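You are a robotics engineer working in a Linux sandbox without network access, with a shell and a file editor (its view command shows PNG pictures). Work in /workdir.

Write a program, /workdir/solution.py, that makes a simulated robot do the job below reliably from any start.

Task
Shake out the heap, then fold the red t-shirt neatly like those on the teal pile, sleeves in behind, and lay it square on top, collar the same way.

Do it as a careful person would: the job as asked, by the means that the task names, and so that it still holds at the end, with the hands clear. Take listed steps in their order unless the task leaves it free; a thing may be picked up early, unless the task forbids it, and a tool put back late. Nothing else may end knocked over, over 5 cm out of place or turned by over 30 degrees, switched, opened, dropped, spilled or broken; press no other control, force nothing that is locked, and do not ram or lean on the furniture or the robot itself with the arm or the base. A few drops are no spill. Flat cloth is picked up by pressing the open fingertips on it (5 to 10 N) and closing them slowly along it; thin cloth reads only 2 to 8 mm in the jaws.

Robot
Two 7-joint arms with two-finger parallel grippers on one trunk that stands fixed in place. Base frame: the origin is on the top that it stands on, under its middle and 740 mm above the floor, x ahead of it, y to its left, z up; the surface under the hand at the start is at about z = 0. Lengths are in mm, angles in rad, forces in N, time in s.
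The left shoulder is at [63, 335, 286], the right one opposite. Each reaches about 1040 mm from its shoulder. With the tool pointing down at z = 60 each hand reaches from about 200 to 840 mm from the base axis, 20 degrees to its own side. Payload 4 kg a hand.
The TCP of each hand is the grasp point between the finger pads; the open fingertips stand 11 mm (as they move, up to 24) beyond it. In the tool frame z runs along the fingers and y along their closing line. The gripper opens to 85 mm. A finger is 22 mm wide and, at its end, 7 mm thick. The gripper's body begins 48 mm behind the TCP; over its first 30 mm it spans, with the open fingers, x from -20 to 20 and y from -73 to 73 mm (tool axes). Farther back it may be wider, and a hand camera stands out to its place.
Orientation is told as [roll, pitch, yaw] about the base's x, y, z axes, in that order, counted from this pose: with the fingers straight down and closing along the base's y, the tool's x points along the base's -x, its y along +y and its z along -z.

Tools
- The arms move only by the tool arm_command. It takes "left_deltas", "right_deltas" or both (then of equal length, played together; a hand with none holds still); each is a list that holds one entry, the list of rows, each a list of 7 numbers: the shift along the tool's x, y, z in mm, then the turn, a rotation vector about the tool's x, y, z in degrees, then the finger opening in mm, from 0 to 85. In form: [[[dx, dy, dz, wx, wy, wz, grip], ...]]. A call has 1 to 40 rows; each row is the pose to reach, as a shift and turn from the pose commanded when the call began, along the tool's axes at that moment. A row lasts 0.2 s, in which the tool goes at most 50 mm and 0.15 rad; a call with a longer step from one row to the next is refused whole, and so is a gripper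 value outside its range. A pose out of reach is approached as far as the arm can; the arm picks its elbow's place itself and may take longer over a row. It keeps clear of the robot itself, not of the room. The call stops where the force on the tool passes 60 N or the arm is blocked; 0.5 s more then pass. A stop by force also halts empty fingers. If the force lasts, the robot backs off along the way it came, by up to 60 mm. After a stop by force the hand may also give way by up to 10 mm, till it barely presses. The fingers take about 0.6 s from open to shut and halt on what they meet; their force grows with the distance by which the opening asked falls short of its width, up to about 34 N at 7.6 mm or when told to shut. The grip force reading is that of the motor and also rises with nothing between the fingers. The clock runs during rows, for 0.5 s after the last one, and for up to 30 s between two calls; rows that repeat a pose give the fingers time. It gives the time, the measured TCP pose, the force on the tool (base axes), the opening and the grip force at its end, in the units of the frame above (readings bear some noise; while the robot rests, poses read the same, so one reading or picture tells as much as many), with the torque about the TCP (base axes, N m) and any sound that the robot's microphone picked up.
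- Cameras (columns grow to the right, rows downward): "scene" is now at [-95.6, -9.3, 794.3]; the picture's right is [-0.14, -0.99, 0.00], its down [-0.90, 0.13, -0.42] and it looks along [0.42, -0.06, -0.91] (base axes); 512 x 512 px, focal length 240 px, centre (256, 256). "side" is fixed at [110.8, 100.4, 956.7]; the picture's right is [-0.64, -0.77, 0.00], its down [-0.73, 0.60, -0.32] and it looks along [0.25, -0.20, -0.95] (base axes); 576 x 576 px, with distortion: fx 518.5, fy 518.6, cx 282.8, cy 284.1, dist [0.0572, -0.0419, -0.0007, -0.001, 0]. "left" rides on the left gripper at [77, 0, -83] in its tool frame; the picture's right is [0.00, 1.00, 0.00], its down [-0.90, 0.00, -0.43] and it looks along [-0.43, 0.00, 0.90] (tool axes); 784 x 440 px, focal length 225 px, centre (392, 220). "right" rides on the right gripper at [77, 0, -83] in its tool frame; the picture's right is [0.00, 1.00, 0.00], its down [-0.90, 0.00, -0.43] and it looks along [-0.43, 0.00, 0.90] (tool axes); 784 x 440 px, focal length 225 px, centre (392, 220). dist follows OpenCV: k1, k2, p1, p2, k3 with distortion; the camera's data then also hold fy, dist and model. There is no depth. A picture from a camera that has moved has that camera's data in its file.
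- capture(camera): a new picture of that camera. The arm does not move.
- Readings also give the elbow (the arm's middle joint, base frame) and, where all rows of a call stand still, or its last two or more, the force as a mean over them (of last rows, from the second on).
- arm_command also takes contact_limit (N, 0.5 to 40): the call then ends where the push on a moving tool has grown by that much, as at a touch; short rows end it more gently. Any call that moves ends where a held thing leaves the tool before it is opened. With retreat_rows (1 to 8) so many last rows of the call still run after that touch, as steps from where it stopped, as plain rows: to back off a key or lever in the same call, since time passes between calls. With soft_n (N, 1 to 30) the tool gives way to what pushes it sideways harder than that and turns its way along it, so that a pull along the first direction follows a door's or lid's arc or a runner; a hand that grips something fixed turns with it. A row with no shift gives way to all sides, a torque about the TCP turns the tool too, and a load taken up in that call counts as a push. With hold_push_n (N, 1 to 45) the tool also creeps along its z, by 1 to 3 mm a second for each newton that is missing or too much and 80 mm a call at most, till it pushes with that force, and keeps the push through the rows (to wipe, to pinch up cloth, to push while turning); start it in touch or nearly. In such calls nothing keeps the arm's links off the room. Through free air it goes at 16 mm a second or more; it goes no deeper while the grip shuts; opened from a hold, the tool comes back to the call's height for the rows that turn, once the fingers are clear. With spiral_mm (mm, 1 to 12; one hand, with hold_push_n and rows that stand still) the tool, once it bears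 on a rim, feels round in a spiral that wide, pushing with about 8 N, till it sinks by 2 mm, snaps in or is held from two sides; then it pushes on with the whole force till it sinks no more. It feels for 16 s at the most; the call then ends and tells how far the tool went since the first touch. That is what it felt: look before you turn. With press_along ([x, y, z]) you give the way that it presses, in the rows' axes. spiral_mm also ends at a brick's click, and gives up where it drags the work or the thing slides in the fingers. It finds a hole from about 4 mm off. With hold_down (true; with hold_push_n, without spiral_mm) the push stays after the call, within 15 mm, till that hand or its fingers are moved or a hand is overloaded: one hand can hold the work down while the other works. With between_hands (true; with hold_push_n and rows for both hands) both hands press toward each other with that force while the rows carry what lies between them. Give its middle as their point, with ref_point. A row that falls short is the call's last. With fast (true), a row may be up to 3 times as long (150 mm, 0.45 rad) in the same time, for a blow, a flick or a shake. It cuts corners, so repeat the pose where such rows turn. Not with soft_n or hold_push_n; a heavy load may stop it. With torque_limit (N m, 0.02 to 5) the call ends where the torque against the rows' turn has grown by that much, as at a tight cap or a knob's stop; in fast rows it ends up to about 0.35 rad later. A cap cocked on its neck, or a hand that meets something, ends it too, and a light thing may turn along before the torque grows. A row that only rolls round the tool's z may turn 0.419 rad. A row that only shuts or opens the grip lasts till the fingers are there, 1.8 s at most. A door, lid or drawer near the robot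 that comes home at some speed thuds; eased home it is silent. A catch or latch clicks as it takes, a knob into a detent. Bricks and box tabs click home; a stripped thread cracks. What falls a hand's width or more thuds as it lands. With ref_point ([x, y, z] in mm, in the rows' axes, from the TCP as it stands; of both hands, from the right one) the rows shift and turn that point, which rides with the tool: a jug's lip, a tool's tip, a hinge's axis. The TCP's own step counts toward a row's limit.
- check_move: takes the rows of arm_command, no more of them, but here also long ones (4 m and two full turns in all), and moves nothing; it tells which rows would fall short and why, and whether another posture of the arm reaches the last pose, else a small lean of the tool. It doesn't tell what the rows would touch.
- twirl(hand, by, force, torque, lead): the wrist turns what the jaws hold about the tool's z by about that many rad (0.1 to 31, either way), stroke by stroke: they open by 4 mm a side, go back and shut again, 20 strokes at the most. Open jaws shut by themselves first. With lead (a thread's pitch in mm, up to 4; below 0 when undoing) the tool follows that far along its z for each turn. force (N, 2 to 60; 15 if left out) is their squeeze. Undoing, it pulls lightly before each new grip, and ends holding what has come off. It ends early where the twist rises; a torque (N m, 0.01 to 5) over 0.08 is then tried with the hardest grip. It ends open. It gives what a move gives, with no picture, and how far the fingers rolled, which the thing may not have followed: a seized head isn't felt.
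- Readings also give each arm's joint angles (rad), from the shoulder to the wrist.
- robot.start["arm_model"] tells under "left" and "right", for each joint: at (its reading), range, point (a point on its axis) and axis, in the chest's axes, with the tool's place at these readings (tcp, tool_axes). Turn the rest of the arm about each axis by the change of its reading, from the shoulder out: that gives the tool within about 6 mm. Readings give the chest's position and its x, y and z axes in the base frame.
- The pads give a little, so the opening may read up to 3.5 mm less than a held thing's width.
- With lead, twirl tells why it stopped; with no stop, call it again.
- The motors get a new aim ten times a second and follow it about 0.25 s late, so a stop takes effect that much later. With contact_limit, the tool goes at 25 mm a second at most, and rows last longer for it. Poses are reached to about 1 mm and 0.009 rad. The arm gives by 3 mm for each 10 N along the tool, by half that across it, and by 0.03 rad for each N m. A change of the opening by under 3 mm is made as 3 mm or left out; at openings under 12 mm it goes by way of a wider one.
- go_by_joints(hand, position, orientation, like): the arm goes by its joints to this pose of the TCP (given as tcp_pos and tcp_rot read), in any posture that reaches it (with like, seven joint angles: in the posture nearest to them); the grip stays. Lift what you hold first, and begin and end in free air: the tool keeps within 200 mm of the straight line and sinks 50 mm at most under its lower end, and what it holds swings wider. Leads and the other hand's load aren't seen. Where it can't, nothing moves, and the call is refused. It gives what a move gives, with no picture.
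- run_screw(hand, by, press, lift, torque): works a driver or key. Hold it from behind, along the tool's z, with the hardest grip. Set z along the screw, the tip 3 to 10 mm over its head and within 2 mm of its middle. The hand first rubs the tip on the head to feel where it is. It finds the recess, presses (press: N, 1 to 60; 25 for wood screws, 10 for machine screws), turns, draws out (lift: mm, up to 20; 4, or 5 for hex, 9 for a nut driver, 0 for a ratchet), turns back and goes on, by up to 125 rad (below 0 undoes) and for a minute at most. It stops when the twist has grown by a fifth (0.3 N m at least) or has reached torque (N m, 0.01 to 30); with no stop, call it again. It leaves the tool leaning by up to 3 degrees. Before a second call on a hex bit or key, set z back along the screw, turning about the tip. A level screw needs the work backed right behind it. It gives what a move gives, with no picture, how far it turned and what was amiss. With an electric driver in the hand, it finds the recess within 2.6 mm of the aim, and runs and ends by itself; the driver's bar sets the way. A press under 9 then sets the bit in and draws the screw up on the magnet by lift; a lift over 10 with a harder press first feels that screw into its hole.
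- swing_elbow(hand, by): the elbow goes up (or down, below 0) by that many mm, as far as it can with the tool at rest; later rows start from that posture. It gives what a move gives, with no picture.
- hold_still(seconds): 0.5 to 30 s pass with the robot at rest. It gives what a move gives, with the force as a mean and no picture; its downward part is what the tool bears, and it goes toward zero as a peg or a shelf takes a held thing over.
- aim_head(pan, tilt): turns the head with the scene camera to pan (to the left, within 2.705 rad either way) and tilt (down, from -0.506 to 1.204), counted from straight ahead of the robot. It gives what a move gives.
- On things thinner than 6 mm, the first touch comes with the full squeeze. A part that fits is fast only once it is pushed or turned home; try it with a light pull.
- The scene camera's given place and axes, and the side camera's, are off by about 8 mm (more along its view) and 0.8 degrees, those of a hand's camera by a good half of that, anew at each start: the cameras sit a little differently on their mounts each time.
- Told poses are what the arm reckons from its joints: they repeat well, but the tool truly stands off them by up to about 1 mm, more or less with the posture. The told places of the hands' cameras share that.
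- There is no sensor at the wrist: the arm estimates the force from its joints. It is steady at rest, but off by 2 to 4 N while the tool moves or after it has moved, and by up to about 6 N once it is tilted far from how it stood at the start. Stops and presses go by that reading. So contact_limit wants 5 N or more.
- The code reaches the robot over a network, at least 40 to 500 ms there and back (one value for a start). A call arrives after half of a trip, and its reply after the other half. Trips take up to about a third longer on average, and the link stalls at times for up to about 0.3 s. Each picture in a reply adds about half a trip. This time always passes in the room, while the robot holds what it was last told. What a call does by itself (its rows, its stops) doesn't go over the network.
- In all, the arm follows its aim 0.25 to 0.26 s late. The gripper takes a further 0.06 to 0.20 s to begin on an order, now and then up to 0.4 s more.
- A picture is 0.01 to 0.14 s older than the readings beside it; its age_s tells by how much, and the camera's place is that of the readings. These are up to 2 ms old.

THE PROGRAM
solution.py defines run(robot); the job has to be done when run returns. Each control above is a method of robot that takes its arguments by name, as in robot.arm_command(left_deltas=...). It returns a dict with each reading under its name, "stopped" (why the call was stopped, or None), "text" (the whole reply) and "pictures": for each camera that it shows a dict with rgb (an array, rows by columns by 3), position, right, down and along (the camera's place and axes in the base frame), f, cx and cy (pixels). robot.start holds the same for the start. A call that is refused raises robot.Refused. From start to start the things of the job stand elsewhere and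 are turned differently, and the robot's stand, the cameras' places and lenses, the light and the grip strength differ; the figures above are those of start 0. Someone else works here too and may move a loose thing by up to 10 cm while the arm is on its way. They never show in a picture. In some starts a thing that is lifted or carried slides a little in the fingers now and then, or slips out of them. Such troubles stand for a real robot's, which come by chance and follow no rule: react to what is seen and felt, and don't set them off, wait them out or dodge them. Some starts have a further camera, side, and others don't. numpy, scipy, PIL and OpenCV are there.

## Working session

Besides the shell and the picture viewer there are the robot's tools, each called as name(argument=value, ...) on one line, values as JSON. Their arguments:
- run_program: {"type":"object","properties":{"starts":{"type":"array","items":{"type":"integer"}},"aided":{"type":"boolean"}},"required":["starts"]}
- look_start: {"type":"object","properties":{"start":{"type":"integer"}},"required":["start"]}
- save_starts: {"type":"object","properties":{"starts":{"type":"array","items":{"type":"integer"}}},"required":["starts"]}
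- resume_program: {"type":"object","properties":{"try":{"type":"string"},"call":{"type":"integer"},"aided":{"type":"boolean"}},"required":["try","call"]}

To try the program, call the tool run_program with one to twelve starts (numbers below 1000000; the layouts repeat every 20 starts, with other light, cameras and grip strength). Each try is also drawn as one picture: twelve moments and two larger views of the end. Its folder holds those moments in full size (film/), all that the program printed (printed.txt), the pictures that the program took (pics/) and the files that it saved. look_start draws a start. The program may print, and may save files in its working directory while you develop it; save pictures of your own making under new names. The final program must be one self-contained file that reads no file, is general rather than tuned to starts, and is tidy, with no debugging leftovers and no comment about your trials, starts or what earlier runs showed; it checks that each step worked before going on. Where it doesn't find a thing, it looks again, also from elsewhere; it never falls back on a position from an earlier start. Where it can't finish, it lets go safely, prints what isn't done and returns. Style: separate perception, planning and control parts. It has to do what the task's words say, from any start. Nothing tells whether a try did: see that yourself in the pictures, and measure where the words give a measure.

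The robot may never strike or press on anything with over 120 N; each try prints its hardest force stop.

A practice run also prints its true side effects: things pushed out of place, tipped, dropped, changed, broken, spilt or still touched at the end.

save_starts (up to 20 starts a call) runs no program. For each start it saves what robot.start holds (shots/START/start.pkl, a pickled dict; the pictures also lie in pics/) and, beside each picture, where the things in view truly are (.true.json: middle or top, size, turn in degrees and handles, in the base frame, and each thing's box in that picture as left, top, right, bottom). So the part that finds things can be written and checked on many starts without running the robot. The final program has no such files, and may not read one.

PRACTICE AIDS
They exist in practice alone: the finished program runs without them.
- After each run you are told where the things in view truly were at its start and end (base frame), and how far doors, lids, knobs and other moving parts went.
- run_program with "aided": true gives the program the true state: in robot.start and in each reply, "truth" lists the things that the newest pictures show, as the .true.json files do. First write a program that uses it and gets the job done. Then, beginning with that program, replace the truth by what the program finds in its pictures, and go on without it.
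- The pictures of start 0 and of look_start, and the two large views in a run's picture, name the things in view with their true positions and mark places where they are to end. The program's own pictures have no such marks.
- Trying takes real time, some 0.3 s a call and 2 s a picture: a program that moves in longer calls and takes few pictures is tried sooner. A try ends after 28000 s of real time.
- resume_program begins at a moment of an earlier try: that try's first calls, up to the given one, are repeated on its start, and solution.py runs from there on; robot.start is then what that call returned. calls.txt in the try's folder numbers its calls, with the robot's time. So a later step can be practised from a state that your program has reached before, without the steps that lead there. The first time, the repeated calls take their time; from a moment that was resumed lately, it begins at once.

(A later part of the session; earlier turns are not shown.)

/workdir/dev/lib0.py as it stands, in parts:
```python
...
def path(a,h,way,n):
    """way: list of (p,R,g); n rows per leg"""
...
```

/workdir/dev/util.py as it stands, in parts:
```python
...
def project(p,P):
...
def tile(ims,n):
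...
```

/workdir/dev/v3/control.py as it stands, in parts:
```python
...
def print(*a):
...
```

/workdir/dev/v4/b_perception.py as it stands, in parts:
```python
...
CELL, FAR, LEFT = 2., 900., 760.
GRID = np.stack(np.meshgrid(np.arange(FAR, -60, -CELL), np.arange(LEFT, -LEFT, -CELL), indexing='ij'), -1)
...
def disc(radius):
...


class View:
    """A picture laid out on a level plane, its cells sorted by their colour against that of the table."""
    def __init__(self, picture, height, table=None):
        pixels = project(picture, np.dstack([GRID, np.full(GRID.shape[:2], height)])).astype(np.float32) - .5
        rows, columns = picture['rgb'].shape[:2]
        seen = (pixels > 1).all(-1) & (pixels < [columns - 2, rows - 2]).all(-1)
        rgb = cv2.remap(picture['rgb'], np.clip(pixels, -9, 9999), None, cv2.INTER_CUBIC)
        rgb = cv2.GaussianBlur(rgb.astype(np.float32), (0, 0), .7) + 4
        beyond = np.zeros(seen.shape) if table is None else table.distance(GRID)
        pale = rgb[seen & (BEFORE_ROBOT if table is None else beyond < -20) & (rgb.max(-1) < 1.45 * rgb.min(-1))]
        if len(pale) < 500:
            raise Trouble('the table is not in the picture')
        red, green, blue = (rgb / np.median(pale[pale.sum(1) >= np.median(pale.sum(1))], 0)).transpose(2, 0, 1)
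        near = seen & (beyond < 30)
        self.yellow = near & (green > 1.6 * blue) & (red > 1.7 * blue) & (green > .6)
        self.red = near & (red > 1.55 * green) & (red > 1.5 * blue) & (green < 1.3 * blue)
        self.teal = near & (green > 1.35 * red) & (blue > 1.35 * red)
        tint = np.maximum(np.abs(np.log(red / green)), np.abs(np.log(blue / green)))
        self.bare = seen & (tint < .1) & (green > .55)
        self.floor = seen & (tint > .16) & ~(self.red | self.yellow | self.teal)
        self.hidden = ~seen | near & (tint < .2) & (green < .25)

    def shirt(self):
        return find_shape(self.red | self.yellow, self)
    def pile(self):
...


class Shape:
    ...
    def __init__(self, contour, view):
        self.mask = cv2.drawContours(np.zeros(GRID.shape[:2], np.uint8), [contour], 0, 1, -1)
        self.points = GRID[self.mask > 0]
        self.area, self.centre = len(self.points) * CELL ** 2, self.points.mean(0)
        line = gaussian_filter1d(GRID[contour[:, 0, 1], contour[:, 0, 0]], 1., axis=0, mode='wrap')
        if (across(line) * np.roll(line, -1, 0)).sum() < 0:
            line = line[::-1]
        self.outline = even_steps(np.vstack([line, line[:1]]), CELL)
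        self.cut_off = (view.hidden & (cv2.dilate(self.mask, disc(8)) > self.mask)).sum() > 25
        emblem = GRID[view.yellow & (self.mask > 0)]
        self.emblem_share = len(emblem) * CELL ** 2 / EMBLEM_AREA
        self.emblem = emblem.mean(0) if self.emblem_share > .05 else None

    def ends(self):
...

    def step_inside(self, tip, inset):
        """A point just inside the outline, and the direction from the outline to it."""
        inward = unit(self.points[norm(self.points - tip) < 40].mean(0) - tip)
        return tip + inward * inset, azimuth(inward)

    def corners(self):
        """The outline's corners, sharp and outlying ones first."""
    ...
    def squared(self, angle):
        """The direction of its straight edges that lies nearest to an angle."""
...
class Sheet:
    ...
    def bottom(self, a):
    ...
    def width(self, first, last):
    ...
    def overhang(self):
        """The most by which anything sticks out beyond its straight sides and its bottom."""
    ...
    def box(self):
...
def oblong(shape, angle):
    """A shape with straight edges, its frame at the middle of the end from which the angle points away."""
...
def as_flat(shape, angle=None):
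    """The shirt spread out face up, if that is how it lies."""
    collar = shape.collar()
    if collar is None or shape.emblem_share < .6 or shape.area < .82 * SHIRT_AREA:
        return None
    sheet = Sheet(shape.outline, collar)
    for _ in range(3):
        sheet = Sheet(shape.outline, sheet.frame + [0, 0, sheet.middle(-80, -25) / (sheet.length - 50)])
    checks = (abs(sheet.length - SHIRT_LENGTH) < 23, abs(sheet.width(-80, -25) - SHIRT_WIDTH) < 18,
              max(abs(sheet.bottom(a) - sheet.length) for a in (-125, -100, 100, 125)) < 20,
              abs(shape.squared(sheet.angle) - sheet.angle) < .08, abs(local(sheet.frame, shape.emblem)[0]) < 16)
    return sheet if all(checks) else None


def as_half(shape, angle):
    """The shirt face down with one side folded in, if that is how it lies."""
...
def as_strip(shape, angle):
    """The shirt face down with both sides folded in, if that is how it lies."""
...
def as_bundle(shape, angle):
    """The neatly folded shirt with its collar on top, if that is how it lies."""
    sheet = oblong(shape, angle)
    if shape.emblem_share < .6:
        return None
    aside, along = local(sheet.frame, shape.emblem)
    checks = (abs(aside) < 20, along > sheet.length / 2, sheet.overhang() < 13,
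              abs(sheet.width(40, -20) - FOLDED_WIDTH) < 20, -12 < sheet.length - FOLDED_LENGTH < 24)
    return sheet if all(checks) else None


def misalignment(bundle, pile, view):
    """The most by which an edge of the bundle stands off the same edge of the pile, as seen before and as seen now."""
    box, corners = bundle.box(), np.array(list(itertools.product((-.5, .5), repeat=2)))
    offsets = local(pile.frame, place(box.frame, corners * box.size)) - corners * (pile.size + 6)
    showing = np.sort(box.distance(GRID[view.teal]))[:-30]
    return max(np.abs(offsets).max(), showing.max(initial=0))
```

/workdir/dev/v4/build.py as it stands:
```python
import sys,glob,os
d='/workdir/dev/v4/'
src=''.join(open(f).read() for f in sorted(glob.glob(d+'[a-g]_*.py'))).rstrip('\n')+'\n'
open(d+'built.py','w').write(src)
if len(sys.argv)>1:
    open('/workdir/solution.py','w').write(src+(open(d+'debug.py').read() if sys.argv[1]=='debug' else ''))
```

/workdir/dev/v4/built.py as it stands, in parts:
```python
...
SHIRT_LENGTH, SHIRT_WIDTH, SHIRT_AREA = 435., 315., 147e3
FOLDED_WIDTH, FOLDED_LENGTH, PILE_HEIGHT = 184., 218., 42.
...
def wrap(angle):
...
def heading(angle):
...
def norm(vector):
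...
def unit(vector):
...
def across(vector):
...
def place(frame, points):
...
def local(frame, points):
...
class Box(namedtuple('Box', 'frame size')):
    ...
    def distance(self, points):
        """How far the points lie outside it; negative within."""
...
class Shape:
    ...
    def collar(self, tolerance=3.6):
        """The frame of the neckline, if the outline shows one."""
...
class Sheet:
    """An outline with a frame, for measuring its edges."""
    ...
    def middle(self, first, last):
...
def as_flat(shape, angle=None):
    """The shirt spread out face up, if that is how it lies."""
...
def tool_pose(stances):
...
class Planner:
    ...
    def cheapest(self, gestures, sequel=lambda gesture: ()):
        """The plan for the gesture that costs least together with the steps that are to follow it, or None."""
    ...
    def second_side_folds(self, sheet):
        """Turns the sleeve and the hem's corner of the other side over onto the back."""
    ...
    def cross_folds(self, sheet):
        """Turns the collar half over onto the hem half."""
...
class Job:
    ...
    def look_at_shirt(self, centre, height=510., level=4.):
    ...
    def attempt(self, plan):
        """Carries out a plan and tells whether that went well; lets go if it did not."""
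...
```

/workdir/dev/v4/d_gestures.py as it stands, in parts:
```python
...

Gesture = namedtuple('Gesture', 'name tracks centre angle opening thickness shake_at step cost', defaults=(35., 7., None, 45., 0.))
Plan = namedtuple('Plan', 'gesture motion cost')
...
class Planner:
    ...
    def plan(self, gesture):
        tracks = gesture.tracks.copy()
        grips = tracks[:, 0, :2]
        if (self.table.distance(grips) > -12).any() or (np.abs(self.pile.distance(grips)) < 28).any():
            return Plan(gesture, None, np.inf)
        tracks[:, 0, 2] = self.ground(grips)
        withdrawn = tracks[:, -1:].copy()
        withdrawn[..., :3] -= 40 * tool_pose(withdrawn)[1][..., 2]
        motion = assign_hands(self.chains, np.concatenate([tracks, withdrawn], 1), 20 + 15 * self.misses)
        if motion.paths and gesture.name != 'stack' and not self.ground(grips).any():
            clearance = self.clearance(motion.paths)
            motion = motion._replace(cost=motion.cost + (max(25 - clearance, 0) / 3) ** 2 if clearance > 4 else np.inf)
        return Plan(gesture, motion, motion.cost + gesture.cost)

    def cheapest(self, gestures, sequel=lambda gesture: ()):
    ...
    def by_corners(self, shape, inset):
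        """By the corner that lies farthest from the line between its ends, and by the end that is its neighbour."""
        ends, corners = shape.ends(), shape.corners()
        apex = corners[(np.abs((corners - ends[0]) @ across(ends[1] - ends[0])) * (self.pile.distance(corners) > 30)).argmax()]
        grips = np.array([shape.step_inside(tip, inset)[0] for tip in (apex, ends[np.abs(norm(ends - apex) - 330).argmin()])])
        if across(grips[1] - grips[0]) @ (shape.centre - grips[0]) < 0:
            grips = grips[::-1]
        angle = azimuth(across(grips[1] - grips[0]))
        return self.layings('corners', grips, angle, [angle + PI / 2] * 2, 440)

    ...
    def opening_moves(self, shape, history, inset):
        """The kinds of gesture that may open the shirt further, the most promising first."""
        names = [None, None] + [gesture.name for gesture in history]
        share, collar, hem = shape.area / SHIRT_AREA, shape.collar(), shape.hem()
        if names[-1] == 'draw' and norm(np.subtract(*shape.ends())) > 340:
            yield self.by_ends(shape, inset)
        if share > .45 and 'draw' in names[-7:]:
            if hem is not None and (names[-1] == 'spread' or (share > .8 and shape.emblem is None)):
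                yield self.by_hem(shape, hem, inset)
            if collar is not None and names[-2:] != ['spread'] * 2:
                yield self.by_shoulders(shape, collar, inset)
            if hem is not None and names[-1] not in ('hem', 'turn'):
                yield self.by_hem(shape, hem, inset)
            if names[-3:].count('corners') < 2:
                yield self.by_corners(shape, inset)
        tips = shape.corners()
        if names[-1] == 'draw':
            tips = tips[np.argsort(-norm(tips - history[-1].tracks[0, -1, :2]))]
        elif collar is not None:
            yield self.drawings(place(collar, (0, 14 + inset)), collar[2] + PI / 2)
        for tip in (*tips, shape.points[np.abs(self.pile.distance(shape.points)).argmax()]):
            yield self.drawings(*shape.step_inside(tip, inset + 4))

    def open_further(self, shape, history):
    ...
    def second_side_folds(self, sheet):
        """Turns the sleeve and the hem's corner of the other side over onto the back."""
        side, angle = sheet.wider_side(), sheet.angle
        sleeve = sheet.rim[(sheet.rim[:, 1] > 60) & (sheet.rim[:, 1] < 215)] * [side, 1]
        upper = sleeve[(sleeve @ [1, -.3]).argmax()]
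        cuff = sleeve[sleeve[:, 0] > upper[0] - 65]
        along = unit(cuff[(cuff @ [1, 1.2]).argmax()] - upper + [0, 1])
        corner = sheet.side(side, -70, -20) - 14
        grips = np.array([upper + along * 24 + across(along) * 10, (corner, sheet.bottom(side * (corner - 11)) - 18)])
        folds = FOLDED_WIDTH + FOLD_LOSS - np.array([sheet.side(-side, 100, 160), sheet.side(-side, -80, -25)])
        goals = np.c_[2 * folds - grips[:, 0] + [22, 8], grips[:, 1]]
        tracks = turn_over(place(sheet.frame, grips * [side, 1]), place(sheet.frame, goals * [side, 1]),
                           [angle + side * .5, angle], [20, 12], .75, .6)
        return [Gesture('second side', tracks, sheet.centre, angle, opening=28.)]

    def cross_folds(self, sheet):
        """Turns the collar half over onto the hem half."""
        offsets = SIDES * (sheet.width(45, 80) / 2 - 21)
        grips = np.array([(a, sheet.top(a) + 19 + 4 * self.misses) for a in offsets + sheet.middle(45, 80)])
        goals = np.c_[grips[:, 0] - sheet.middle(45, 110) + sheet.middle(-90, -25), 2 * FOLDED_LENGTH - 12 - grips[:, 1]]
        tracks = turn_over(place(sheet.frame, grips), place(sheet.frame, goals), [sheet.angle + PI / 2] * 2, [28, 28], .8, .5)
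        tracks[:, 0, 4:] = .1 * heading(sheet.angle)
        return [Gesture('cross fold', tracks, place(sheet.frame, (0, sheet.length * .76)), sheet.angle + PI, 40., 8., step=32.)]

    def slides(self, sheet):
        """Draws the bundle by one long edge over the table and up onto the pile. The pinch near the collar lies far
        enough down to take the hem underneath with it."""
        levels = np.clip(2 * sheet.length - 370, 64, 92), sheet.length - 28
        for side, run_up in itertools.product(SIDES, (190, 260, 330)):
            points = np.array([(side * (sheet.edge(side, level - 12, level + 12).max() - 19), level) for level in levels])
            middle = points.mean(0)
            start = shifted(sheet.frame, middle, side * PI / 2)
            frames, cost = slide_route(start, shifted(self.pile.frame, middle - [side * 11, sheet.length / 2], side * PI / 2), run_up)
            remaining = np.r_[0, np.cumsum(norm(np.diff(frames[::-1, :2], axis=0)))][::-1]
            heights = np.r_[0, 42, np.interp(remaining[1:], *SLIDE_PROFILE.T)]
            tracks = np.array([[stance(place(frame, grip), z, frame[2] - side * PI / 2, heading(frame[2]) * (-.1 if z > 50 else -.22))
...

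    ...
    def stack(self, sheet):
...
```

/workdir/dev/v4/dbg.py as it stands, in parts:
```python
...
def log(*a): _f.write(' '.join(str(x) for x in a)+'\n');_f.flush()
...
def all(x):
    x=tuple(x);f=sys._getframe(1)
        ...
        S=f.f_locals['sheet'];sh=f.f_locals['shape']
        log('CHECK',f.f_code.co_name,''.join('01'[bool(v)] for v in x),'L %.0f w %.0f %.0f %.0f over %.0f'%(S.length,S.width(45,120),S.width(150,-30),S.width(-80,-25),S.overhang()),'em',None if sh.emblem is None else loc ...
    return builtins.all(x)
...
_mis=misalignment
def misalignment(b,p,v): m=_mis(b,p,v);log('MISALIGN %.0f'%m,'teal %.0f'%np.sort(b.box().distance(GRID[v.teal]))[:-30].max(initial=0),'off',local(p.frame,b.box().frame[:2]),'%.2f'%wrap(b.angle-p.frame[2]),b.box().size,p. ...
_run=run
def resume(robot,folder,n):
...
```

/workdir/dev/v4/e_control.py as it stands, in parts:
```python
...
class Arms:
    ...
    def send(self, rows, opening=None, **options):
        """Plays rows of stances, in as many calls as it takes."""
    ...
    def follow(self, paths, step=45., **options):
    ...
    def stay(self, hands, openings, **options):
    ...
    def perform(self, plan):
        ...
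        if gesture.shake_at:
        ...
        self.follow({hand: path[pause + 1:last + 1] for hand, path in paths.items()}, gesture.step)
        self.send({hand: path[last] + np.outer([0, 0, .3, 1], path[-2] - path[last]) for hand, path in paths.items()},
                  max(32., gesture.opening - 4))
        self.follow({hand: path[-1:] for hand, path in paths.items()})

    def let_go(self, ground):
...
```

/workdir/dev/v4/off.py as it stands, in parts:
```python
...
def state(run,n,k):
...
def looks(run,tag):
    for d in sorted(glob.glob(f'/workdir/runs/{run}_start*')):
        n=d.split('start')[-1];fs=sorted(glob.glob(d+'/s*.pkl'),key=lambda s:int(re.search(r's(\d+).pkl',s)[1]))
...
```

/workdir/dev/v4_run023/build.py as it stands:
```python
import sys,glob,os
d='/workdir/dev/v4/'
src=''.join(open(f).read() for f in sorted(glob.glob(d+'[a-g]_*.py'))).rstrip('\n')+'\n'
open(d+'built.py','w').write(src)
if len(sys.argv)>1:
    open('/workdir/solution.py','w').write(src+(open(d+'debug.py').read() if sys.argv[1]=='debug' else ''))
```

View /workdir/tmp/o.jpg

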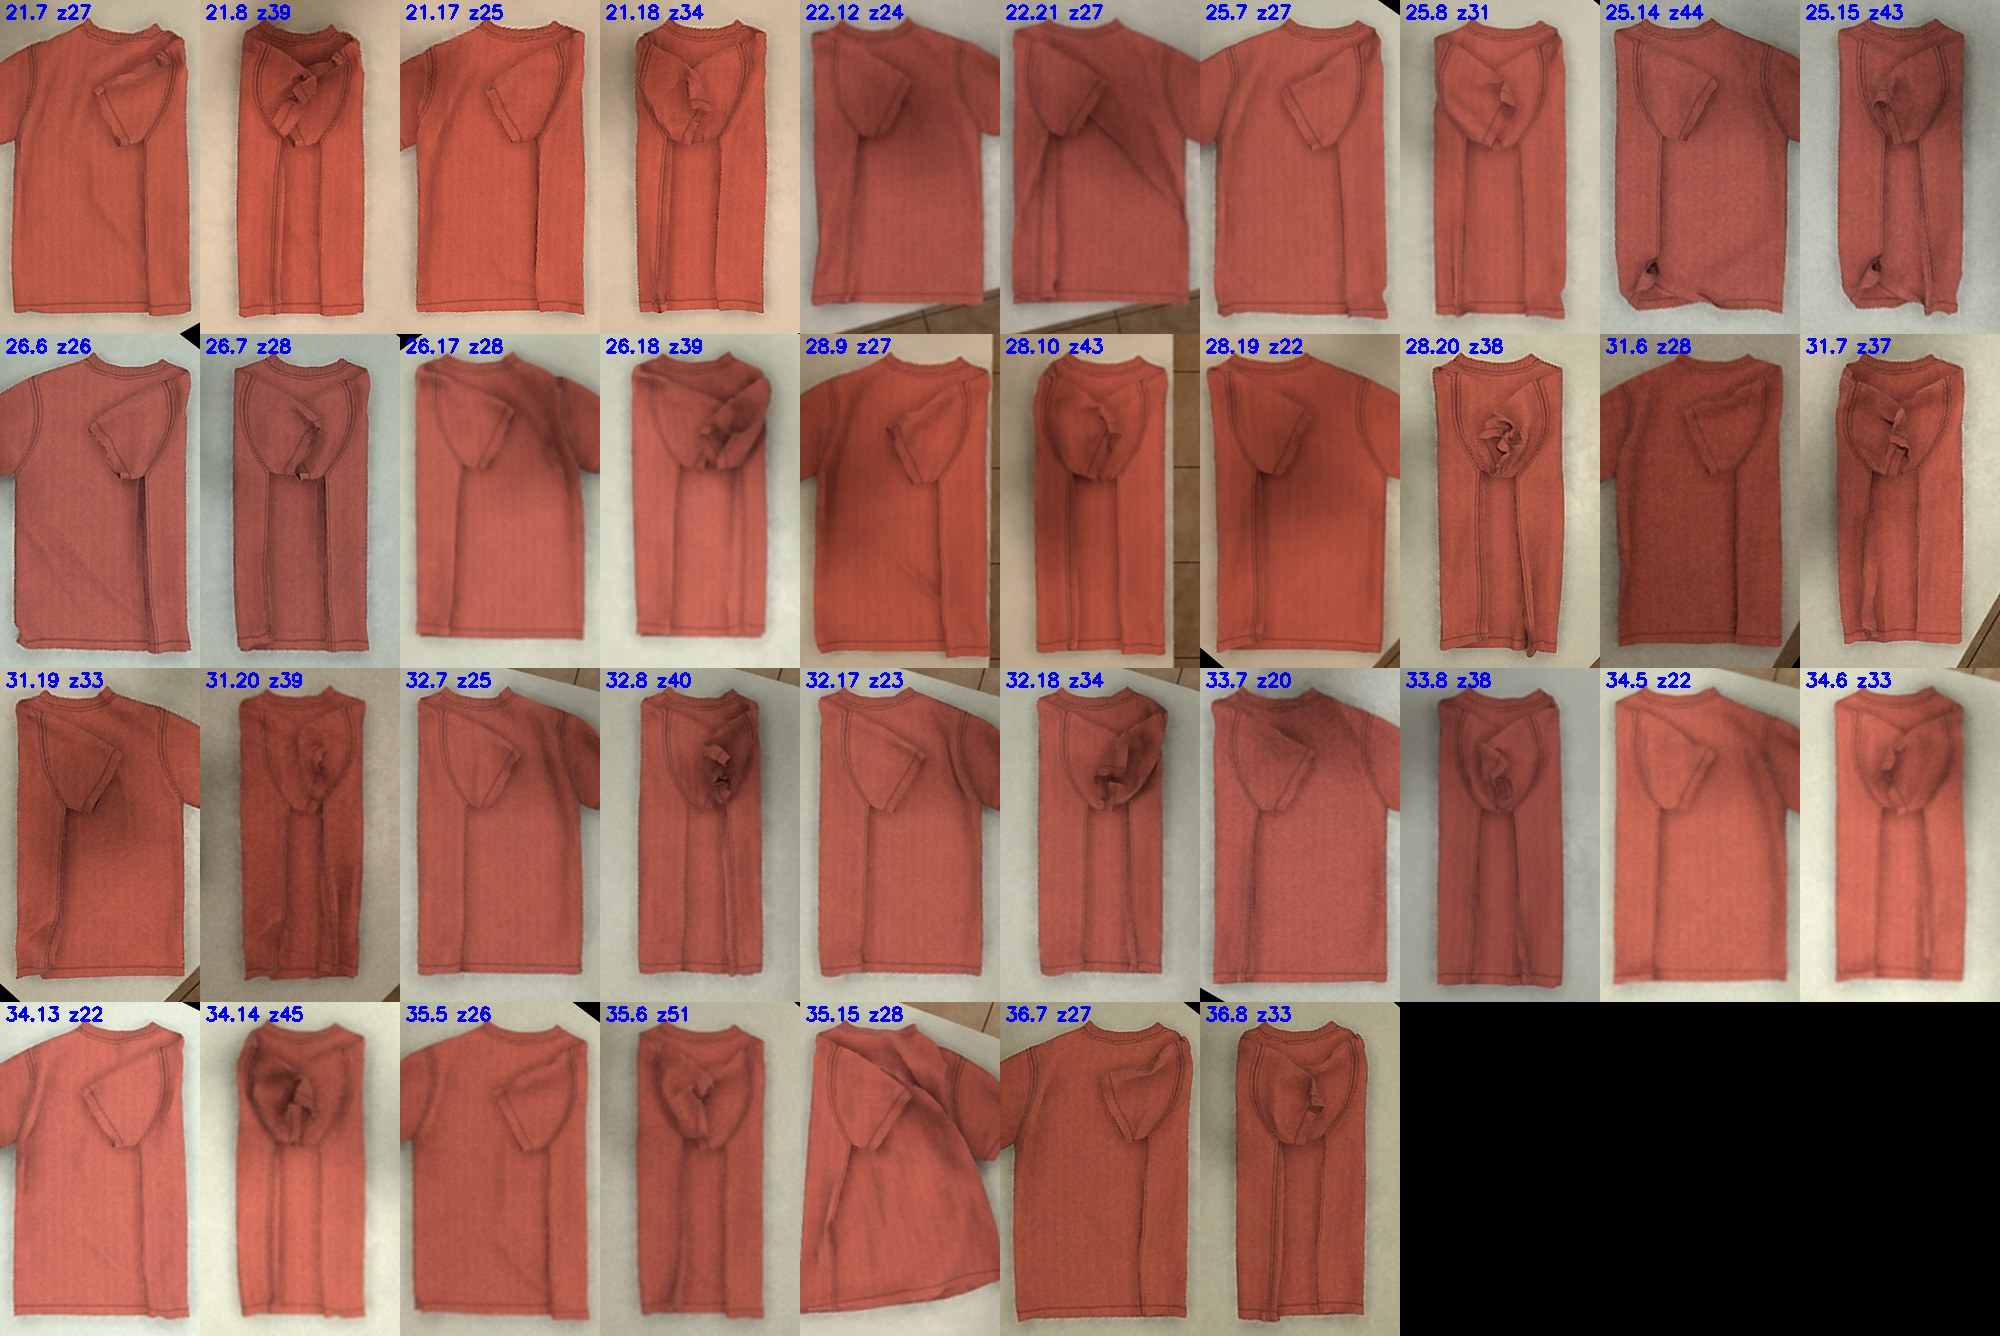

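```bash
cd /workdir/dev/v4 && cp -r ../v4 ../v4_run032 && python3 - <<'EOF'
import re
def sub(f,a,b,n=1):
    s=open(f).read();assert s.count(a)>=1,(f,a);open(f,'w').write(s.replace(a,b))
P='b_perception.py'
sub(P,"""        self.hidden = ~seen | near & (tint < .2) & (green < .25)
""","""        self.hidden = ~seen | near & (tint < .2) & (green < .25)
        self.shaded = cv2.morphologyEx(np.log(np.maximum(red, .01)), cv2.MORPH_BLACKHAT, disc(10)) > .25
""")
sub(P,"""        emblem = GRID[view.yellow""","""        self.creases = GRID[view.shaded & (cv2.erode(self.mask, disc(5)) > 0)]
        emblem = GRID[view.yellow""")
sub(P,"""    if shape.emblem_share < .6:
        return None
    aside, along = local(sheet.frame, shape.emblem)
    checks = (abs(aside) < 20, along > sheet.length / 2, sheet.overhang() < 13,
""","""    if shape.emblem_share < .45:
        return None
    aside, along = local(sheet.frame, shape.emblem)
    collar_creases = (local(sheet.frame, shape.creases)[:, 1] < 80).sum() * CELL ** 2
    checks = (abs(aside) < 24, along > sheet.length / 2, collar_creases < 540, sheet.overhang() < 13,
""")
sub(P,"""    showing = np.sort(box.distance(GRID[view.teal]))[:-30]
    return max(np.abs(offsets).max(), showing.max(initial=0))
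""","""    teal = GRID[cv2.morphologyEx(view.teal.astype(np.uint8), cv2.MORPH_OPEN, disc(4)) > 0]
    showing = np.sort(box.distance(teal[pile.distance(teal) < 60]))[:-10]
    return max(np.abs(offsets).max(), showing.max(initial=0))
""")
sub(P,"""    if collar is None or shape.emblem_share < .6 or""","""    if collar is None or shape.emblem_share < .5 or""")
sub(P,"""    checks = (abs(sheet.length - SHIRT_LENGTH) < 23, abs(sheet.width(-80, -25) - SHIRT_WIDTH) < 18,
              max(abs(sheet.bottom(a) - sheet.length) for a in (-125, -100, 100, 125)) < 20,
              abs(shape.squared(sheet.angle) - sheet.angle) < .08, abs(local(sheet.frame, shape.emblem)[0]) < 16)
""","""    aside, along = local(sheet.frame, shape.emblem)
    checks = (abs(sheet.length - SHIRT_LENGTH) < 32, abs(sheet.width(-80, -25) - SHIRT_WIDTH) < 18, sheet.length - along > 252,
              max(abs(sheet.bottom(a) - sheet.length) for a in (-125, -100, 100, 125)) < 20,
              abs(shape.squared(sheet.angle) - sheet.angle) < .08, abs(aside) < 16, along > 135)
""")
sub(P,"""    def step_inside(""","""    def offset(self, points):
        \"\"\"How far the points lie from the line between its ends.\"\"\"
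        first, last = self.ends()
        return np.abs((points - first) @ across(unit(last - first)))

    def step_inside(""")
G='d_gestures.py'
sub(G,"shake_at step cost', defaults=(35., 7., None, 45., 0.))","shake_at step sweep cost', defaults=(35., 7., None, 45., 0., 0.))")
sub(G,"""        if (self.table.distance(grips) > -12).any() or""","""        if (self.table.distance(grips) > 0).any() or""")
sub(G,"""        withdrawn[..., :3] -= 40 * tool_pose(withdrawn)[1][..., 2]
""","""        withdrawn[..., :3] -= (0 if gesture.sweep else 40) * tool_pose(withdrawn)[1][..., 2]
        withdrawn[..., :2] += gesture.sweep * unit(withdrawn[..., :2] - grips[:, None])
""")
sub(G,"""        return Plan(gesture, motion, motion.cost + gesture.cost)
""","""        brink = ((np.maximum(40 + self.table.distance(grips), 0) / 4) ** 2).sum()
        return Plan(gesture, motion, motion.cost + gesture.cost + brink)
""")
sub(G,"""corners[(np.abs((corners - ends[0]) @ across(ends[1] - ends[0])) * (self.pile.distance(corners) > 30)).argmax()]""","""corners[(shape.offset(corners) * (self.pile.distance(corners) > 30)).argmax()]""")
sub(G,"""        tips = shape.corners()
        if names[-1] == 'draw':
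            tips = tips[np.argsort(-norm(tips - history[-1].tracks[0, -1, :2]))]
""","""        tips = shape.corners()
        if names[-1] == 'draw':
            tips = tips[np.argsort(-norm(tips - history[-1].tracks[0, -1, :2]))]
        elif names[-1] and share <= .45:
            if names[-1] == 'stretch' and shape.offset(tips).max() > 110:
                yield self.by_corners(shape, inset)
            tips = tips[np.argsort(-shape.offset(tips))]
""")
sub(G,"angle, opening=28.)]","angle, opening=28., sweep=45.)]")
sub(G,"40., 8., step=32.)]","40., 8., sweep=50.)]")
sub(G,"        tracks[:, 0, 4:] = .1 * heading(sheet.angle)\n","")
sub(G,"middle - [side * 11,","middle - [side * 15,")
sub('e_control.py',"""        self.send({hand: path[last] + np.outer([0, 0, .3, 1], path[-2] - path[last]) for hand, path in paths.items()},
                  max(32., gesture.opening - 4))
        self.follow({hand: path[-1:] for hand, path in paths.items()})
""","""        self.stay(paths, [max(32., gesture.opening - 4)] * 2)
        self.follow({hand: path[last + 1:] for hand, path in paths.items()}, 25)
""")
sub('dbg.py',"""'teal %.0f'%np.sort(b.box().distance(GRID[v.teal]))[:-30].max(initial=0),""","")
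sub('dbg.py',"""'sq %.2f'%""","""'cr',(local(S.frame,sh.creases)[:,1]<80).sum()*4,'sq %.2f'%""")
EOF
python3 build.py; cat > t_e.py <<'EOF'
from off import *
for run in ['023','032']:
  for n,k in looks(run,'stack'):
    st,sh,pl=state(run,n,k);v=View(st['pic'],st['level'],pl.table);b=as_bundle(sh,pl.pile.frame[2]);S=oblong(sh,pl.pile.frame[2])
    teal = GRID[cv2.morphologyEx(v.teal.astype(np.uint8), cv2.MORPH_OPEN, disc(4)) > 0]
    showing = np.sort(S.box().distance(teal[pl.pile.distance(teal) < 60]))[:-10].max(initial=0)
    s0,h0,p0=state(run,n,k-1);p=p0.stack(oblong(h0,s0['angle'])) if run=='032' else None
    side=p and np.sign(local(oblong(h0,s0['angle']).frame,p.gesture.tracks[0,0,:2])[0])
    print(run,n,k,'bundle',b is not None,'mis %.0f'%misalignment(S,pl.pile,v),'teal %.0f'%showing,'over %.0f'%S.overhang(),'side',side,'off',local(pl.pile.frame,S.box().frame[:2]),S.box().size,'%.2f'%wrap(S.angle-pl.pile.frame[2]))
  print([(n,k) for n,k in looks(run,'cross fold') if not as_bundle(state(run,n,k)[1],state(run,n,k)[0]['angle'])])
EOF
python3 t_e.py
```

```text
023 0 9 bundle False mis 25 teal 0 over 14 side None off [-5.26  5.08] [204.35 221.78] 0.10
023 1 8 bundle True mis 18 teal 0 over 3 side None off [-0.2   8.02] [187.21 227.21] 0.07
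023 10 8 bundle True mis 7 teal 0 over 4 side None off [-1.19  1.5 ] [177.41 216.59] 0.04
023 11 9 bundle False mis 37 teal 8 over 13 side None off [-11.95  12.87] [195.61 225.23] 0.15
023 13 8 bundle False mis 59 teal 16 over 10 side None off [ 0.09 25.77] [201.68 203.09] 0.24
023 17 10 bundle True mis 13 teal 0 over 3 side None off [7.84 0.21] [193.44 222.89] 0.01
023 2 12 bundle True mis 21 teal 0 over 4 side None off [3.93 6.98] [184.12 233.72] 0.08
023 3 8 bundle True mis 23 teal 0 over 11 side None off [-2.22 10.26] [184.85 228.09] 0.08
023 4 11 bundle True mis 15 teal 0 over 6 side None off [6.18 5.06] [196.06 224.38] 0.02
023 7 8 bundle True mis 9 teal 0 over 3 side None off [-2.54  1.23] [186.34 228.16] 0.04
[]
032 21 20 bundle False mis 9 teal 0 over 13 side 1.0 off [3.05 3.13] [184.77 224.05] 0.05
032 25 17 bundle True mis 23 teal 0 over 8 side 1.0 off [-11.35   2.53] [184.15 228.6 ] 0.10
032 26 9 bundle True mis 16 teal 0 over 8 side 1.0 off [ -7.58 -10.11] [190.77 218.16] -0.03
032 28 12 bundle True mis 10 teal 0 over 13 side 1.0 off [1.51 2.68] [189.69 221.66] 0.04
032 28 22 bundle False mis 24 teal 0 over 8 side 1.0 off [-6.01 11.63] [183.96 224.47] 0.10
032 31 9 bundle True mis 14 teal 0 over 2 side 1.0 off [-2.92  4.37] [187.3  218.65] 0.08
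032 31 22 bundle True mis 9 teal 0 over 3 side 1.0 off [-5.14 -2.26] [180.12 218.49] -0.03
032 33 10 bundle True mis 9 teal 0 over 6 side 1.0 off [-5.29  4.6 ] [178.86 224.43] 0.01
032 34 16 bundle True mis 5 teal 0 over 2 side 1.0 off [-3.03 -4.32] [181.58 222.15] 0.00
032 35 8 bundle True mis 15 teal 15 over 4 side 1.0 off [-5.23  5.79] [170.9  213.69] 0.02
032 36 10 bundle False mis 43 teal 0 over 14 side 1.0 off [-16.89  11.14] [193.94 226.12] 0.22
[('21', 9), ('28', 21), ('32', 9), ('32', 19), ('34', 7), ('36', 9)]
```

```bash
cd /workdir/dev/v4 && sed -i 's/middle - \[side \* 15,/middle - [side * 7,/' d_gestures.py && python3 build.py && cat > t_f.py <<'EOF'
from off import *
from util import tile
ims=[]
for run in ['023','032']:
  for n,k in looks(run,'spread,hem,corners'):
    st,sh,pl=state(run,n,k);c=sh.collar()
    if c is None or sh.emblem is None or sh.area<.82*SHIRT_AREA: continue
    ok=as_flat(sh) is not None
    S=Sheet(sh.outline,c)
    for _ in range(3): S = Sheet(sh.outline, S.frame + [0, 0, S.middle(-80, -25) / (S.length - 50)])
    try: nxt=state(run,n,k+1)[0]['tag']
    except IndexError: nxt=''
    e=local(S.frame,sh.emblem)
    print(run,n,k,st['tag'],int(ok),nxt,'L %.0f w %.0f'%(S.length,S.width(-80,-25)),e.round(),'rest %.0f'%(S.length-e[1]),'share %.2f'%sh.emblem_share,'bot %.0f'%max(abs(S.bottom(a)-S.length) for a in(-125,-100,100,125)),'sq %.2f'%(sh.squared(S.angle)-S.angle))
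    if ok and nxt.startswith('first'): continue
    pic=st['pic'];I,J=np.meshgrid(np.arange(-30,470,1.7),np.arange(-250,250,1.7),indexing='ij');Q=place(S.frame,np.stack([J,I],-1))
    im=cv2.remap(pic['rgb'],(project(pic,np.dstack([Q,np.full(I.shape,4.)]))-.5).astype(np.float32),None,cv2.INTER_CUBIC)[:,:,::-1].copy()
    cv2.putText(im,'%s %s.%d %s'%(run,n,k,'OK' if ok else ''),(5,18),0,.6,(255,0,0),2);ims.append(im)
cv2.imwrite('/workdir/tmp/o.jpg',tile(ims,7),[cv2.IMWRITE_JPEG_QUALITY,88])
EOF
rm -f /workdir/tmp/o.jpg;python3 t_f.py
```

```text
023 0 5 spread 1 first side L 413 w 303 [ -1. 146.] rest 267 share 0.84 bot 2 sq -0.01
023 1 4 spread 1 first side L 429 w 320 [ -9. 154.] rest 275 share 0.92 bot 7 sq 0.01
023 10 4 spread 1 first side L 429 w 313 [  5. 155.] rest 274 share 0.80 bot 5 sq 0.01
023 11 4 spread 1 first side L 421 w 315 [ -4. 152.] rest 269 share 0.72 bot 15 sq 0.03
023 13 4 spread 1 first side L 417 w 313 [ -2. 149.] rest 269 share 0.85 bot 4 sq 0.01
023 17 6 spread 1 first side L 431 w 318 [ -2. 152.] rest 279 share 0.96 bot 3 sq -0.01
023 2 7 spread 1 first side L 415 w 312 [  2. 144.] rest 272 share 0.73 bot 3 sq 0.02
023 3 4 hem 1 first side L 432 w 313 [ -9. 161.] rest 271 share 0.99 bot 6 sq 0.01
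023 4 6 corners 0 spread L 436 w 315 [  1. 161.] rest 274 share 0.96 bot 30 sq -0.00
023 4 7 spread 1 first side L 428 w 317 [ -0. 152.] rest 276 share 0.95 bot 7 sq 0.02
023 7 4 spread 1 first side L 430 w 312 [ -3. 158.] rest 272 share 0.87 bot 10 sq -0.00
023 8 8 hem 1 first side L 422 w 303 [ -5. 163.] rest 259 share 0.89 bot 3 sq 0.00
032 21 6 spread 1 first side L 425 w 320 [  1. 151.] rest 274 share 0.85 bot 3 sq -0.02
032 21 15 spread 1 hem L 409 w 318 [ -5. 140.] rest 269 share 0.84 bot 3 sq 0.02
032 21 16 hem 1 first side L 431 w 323 [ -8. 157.] rest 273 share 0.86 bot 4 sq -0.02
032 22 9 spread 1 hem L 412 w 299 [ -2. 143.] rest 269 share 0.90 bot 8 sq -0.05
032 22 10 hem 0 spread L 394 w 302 [ -6. 147.] rest 246 share 0.92 bot 8 sq -0.05
032 22 11 spread 1 first side L 415 w 302 [  3. 147.] rest 268 share 0.89 bot 5 sq -0.03
032 22 20 hem 1 first side L 413 w 313 [-10. 154.] rest 259 share 0.91 bot 7 sq 0.01
032 25 6 hem 1 first side L 424 w 318 [ -0. 163.] rest 262 share 0.95 bot 4 sq -0.01
032 25 13 hem 0 first side L 414 w 324 [ -5. 166.] rest 248 share 0.88 bot 15 sq 0.06
032 26 5 spread 1 first side L 413 w 306 [  5. 144.] rest 269 share 0.89 bot 2 sq 0.00
032 26 16 spread 1 first side L 431 w 311 [ 11. 147.] rest 284 share 0.82 bot 9 sq 0.01
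032 28 8 spread 1 first side L 436 w 326 [ -6. 157.] rest 279 share 0.90 bot 7 sq 0.03
032 28 18 hem 1 first side L 432 w 323 [-12. 163.] rest 269 share 0.97 bot 12 sq 0.03
032 29 5 spread 1 hem L 407 w 308 [  1. 144.] rest 263 share 0.81 bot 4 sq 0.02
032 29 6 hem 0 spread L 400 w 309 [ -1. 158.] rest 243 share 0.90 bot 6 sq -0.01
032 29 7 spread 1 hem L 408 w 305 [  4. 145.] rest 263 share 0.84 bot 5 sq -0.01
032 29 8 hem 1 spread L 410 w 306 [  2. 156.] rest 253 share 0.91 bot 6 sq -0.02
032 29 9 spread 1 draw L 406 w 302 [  1. 146.] rest 260 share 0.83 bot 4 sq 0.00
032 31 18 spread 1 first side L 423 w 305 [  1. 150.] rest 273 share 0.81 bot 6 sq -0.02
032 32 5 spread 1 hem L 409 w 306 [ -1. 142.] rest 266 share 0.87 bot 4 sq 0.02
032 32 6 hem 1 first side L 421 w 314 [  3. 156.] rest 265 share 0.94 bot 3 sq -0.01
032 32 15 spread 1 hem L 412 w 310 [  6. 143.] rest 269 share 0.85 bot 6 sq -0.04
032 32 16 hem 1 first side L 425 w 322 [ -0. 158.] rest 267 share 0.96 bot 4 sq 0.01
032 33 6 hem 1 first side L 429 w 314 [ -5. 156.] rest 273 share 0.98 bot 3 sq -0.00
032 34 4 hem 1 first side L 425 w 315 [ -3. 162.] rest 263 share 0.97 bot 11 sq 0.01
032 34 12 hem 1 first side L 423 w 315 [ -4. 163.] rest 259 share 0.95 bot 9 sq 0.02
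032 35 4 spread 1 first side L 432 w 315 [  5. 156.] rest 276 share 0.93 bot 6 sq -0.01
032 35 14 hem 1 first side L 420 w 314 [ -6. 158.] rest 262 share 0.98 bot 5 sq 0.02
032 36 6 spread 1 first side L 424 w 313 [  3. 154.] rest 270 share 0.77 bot 9 sq -0.06
```

View /workdir/tmp/o.jpg

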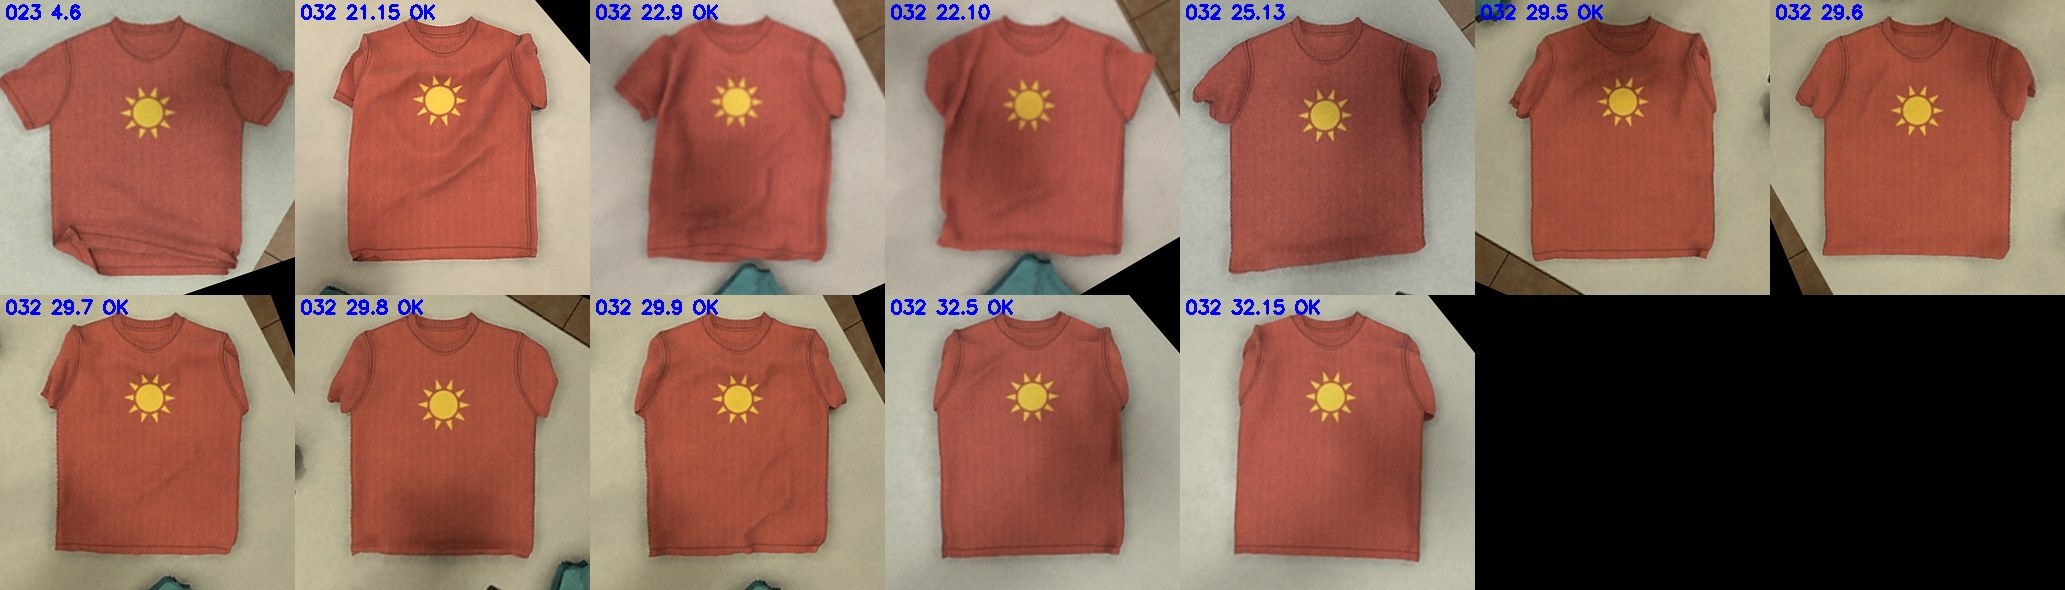

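```bash
cd /workdir/dev/v4 && sed -i 's/sheet.length - along > 252/sheet.length - along > 254/' b_perception.py && cat > opts.py <<'EOF'
def pop():
    import fcntl
    with open('/workdir/tmp/queue.txt','r+') as f:
        fcntl.flock(f,fcntl.LOCK_EX);L=f.read().strip().split('\n');f.seek(0);f.truncate();f.write('\n'.join(L[1:]))
    log('VARIANT',L[0],time.ctime());return eval('dict(%s)'%L[0])
def main(robot):
    P=pop();job,st=resume(robot,P.get('run','032_start34'),P.get('s',6));pl=job.planner
    if st['tag']=='second side': sheet=as_strip(job.shirt,st['angle']);g=pl.cross_folds(sheet)[0]
    else: sheet=as_half(job.shirt,st['angle']);g=pl.second_side_folds(sheet)[0]
    if 'plean' in P: g.tracks[:,0,4:]=P['plean']*heading(sheet.angle)
    if 'dz' in P: g.tracks[:,-1,2]+=P['dz']
    plan=pl.cheapest([g._replace(**P.get('g',{}))]);log('leans',[p[[1,-3,-2]][:,4:].round(2).tolist() for p in plan.motion.paths.values()])
    job.attempt(plan)
    if st['tag']=='second side': job.look_at_shirt(g.centre,400.,15.);as_bundle(job.shirt,g.angle)
    else: job.look_at_shirt(g.centre,400.,4.);as_strip(job.shirt,g.angle)
    log(time.ctime())
EOF
cp opts.py opts_cross.py; python3 build.py debug; printf "plean=.1,g=dict(step=32.)\ng=dict(step=45.)\n" > /workdir/tmp/queue.txt; grep -E "^(LOOK|GESTURE)" /workdir/runs/032_start34/log.txt | sed -n 8,14p | cut -c1-150
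```

```text
GESTURE first side #52 lr cost 21 motion 14 grips [[593.0, 26.0], [411.0, -277.0]] to [496. -86.] -165
LOOK s5 #65 first side c [480. -54.] area 0.78 em 0.00 cut 0 collar 17 hem 1 open 0.78 z 22.0 teal [347.0, 346.0, 31.0]
GESTURE second side #65 rl cost 0 motion 0 grips [[617.0, -208.0], [317.0, -202.0]] to [480. -44.] -165
LOOK s6 #78 second side c [466. -22.] area 0.55 em 0.00 cut 0 collar 17 hem 0 open 0.56 z 33.0 teal [347.0, 346.0, 31.0]
GESTURE cross fold #78 rl cost 10 motion 10 grips [[666.0, -44.0], [634.0, 97.0]] to [363. -49.] 14
LOOK s7 #91 cross fold c [367. -52.] area 0.25 em 0.64 cut 0 collar None hem 0 open 0.27 z 61.0 teal [347.0, 346.0, 31.0]
GESTURE draw #91 l cost 1 motion 1 grips [[264.0, 4.0]] to [461.   5.] -105
```

resume_program(try="032_start34", call=78, aided=true)

```text
start 34: the program ran to its end; ended at 275 s after 13 calls; force stops 0; side effects: none; picture: runs/036_start34/film.png
truly, at the start (base frame, mm): small red t-shirt middle [184.0, -60.0, 33.0], its own corners (two of the hem, then the upper outer ends) [[259.0, -56.0, 2.0], [198.0, -61.0, 2.0], [144.0, 42.0, 1.0], [239.0, -130.0, 1.0]], the middle of its top edge [101.0, -47.0, 9.0], 20% lying open; folded teal t-shirt middle [347.0, 346.0, 31.0], turned 64.0 degrees; folded teal t-shirt middle [349.0, 337.0, 10.0], turned 61.0 degrees
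truly, at the end (base frame, mm): small red t-shirt middle [365.0, -50.0, 13.0], its own corners (two of the hem, then the upper outer ends) [[289.0, -122.0, 9.0], [271.0, -44.0, 13.0], [300.0, -65.0, 10.0], [344.0, -101.0, 15.0]], the middle of its top edge [265.0, -74.0, 7.0], 28% lying open; folded teal t-shirt middle [347.0, 346.0, 31.0], turned 64.0 degrees; folded teal t-shirt middle [349.0, 337.0, 10.0], turned 61.0 degrees
```

resume_program(try="032_start34", call=78, aided=true)

```text
start 34: the program ran to its end; ended at 275 s after 13 calls; force stops 0; side effects: none; picture: runs/037_start34/film.png
truly, at the start (base frame, mm): small red t-shirt middle [184.0, -60.0, 33.0], its own corners (two of the hem, then the upper outer ends) [[259.0, -56.0, 2.0], [198.0, -61.0, 2.0], [144.0, 42.0, 1.0], [239.0, -130.0, 1.0]], the middle of its top edge [101.0, -47.0, 9.0], 20% lying open; folded teal t-shirt middle [347.0, 346.0, 31.0], turned 64.0 degrees; folded teal t-shirt middle [349.0, 337.0, 10.0], turned 61.0 degrees
truly, at the end (base frame, mm): small red t-shirt middle [364.0, -50.0, 14.0], its own corners (two of the hem, then the upper outer ends) [[288.0, -114.0, 11.0], [270.0, -37.0, 10.0], [355.0, -90.0, 27.0], [343.0, -113.0, 9.0]], the middle of its top edge [262.0, -70.0, 17.0], 28% lying open; folded teal t-shirt middle [347.0, 346.0, 31.0], turned 64.0 degrees; folded teal t-shirt middle [349.0, 337.0, 10.0], turned 61.0 degrees
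```

```bash
cd /workdir/dev/v4; cat > exps.py <<'EOF'
import sys;sys.path.insert(0,'/workdir/dev')
from util import *
from off import *
ims=[]
for run in sys.argv[1:]:
  for d in sorted(glob.glob(f'/workdir/runs/{run}_start*')):
    L=open(d+'/log.txt').read().split('\n');print(run,*[l[:170] for l in L if l.startswith(('VARI','leans','CHECK','TROUB','CRASH','MISAL'))],sep='\n  ')
    n=d.split('start')[-1]
    for k in (2,):
        st,sh,pl=state(run,n,k);S=oblong(sh,st['angle'])
        pic=st['pic'];I,J=np.meshgrid(np.arange(-30,270,.7),np.arange(-130,130,.7),indexing='ij');Q=place(S.frame,np.stack([J,I],-1))
        im=cv2.remap(pic['rgb'],(project(pic,np.dstack([Q,np.full(I.shape,st['level'])]))-.5).astype(np.float32),None,cv2.INTER_CUBIC)[:,:,::-1].copy()
        cv2.putText(im,'%s z%d'%(run,st['truth']['top_z']),(5,18),0,.6,(255,0,0),2);ims.append(im)
cv2.imwrite('/workdir/tmp/o.jpg',tile(ims,min(5,len(ims))),[cv2.IMWRITE_JPEG_QUALITY,88])
EOF
rm -f /workdir/tmp/o.jpg; python3 exps.py 036 037
```

```text
036
  VARIANT plean=.1,g=dict(step=32.) Mon Dec 28 04:09:35 2026
  CHECK as_strip 1111 L 433 w 186 188 187 over 3 em None cr 16 sq 0.00 bot [-72. -72.  -0.   2. -83. -83.]
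  leans [[[-0.16, 0.33], [0.03, 0.22], [-0.08, 0.09]], [[-0.1, -0.02], [0.37, -0.07], [0.22, -0.12]]]
  CHECK as_bundle 111111 L 215 w 189 190 190 over 5 em [ 10.4 154.8] cr 28 sq 0.00 bot [-34. -34.  -5.  -3.  -6.  -6.]
037
  VARIANT g=dict(step=45.) Mon Dec 28 04:13:45 2026
  CHECK as_strip 1111 L 433 w 186 188 187 over 3 em None cr 16 sq 0.00 bot [-72. -72.  -0.   2. -83. -83.]
  leans [[[-0.09, 0.18], [0.03, 0.22], [-0.08, 0.09]], [[0.0, 0.0], [0.37, -0.07], [0.22, -0.12]]]
  CHECK as_bundle 111111 L 212 w 189 188 189 over 3 em [  4.3 153.2] cr 76 sq 0.00 bot [-32. -32.  -1.  -3. -13. -13.]
```

View /workdir/tmp/o.jpg

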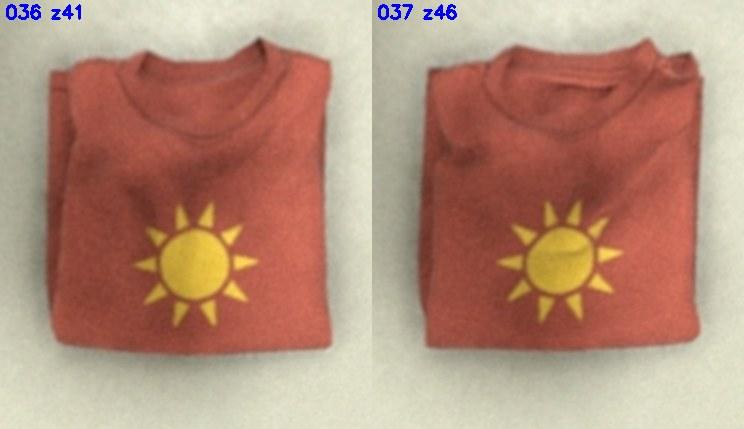

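```bash
cd /workdir/dev/v4 && python3 - <<'EOF'
def sub(f,a,b,n=1):
    s=open(f).read();assert s.count(a)>=1,(f,a);open(f,'w').write(s.replace(a,b))
G='d_gestures.py'
sub(G,"""        return [Gesture('cross fold',""","""        tracks[:, 0, 4:] = .1 * heading(sheet.angle)
        return [Gesture('cross fold',""")
sub(G,"40., 8., sweep=50.)]","40., 8., step=32., sweep=50.)]")
sub(G,"2 * FOLDED_LENGTH - 12 -","2 * FOLDED_LENGTH - 7 -")
sub(G,"(0 if gesture.sweep else 40)","(6 if gesture.sweep else 40)")
EOF
python3 build.py debug; printf "s=5\ns=5,g=dict(sweep=60.),dz=[4,4]\n" > /workdir/tmp/queue.txt; sed -i "s/g.tracks\[:,-1,2\]+=P\['dz'\]/g.tracks[:,-1,2]+=np.array(P['dz'])/" opts.py
```

```text
(no output)
```

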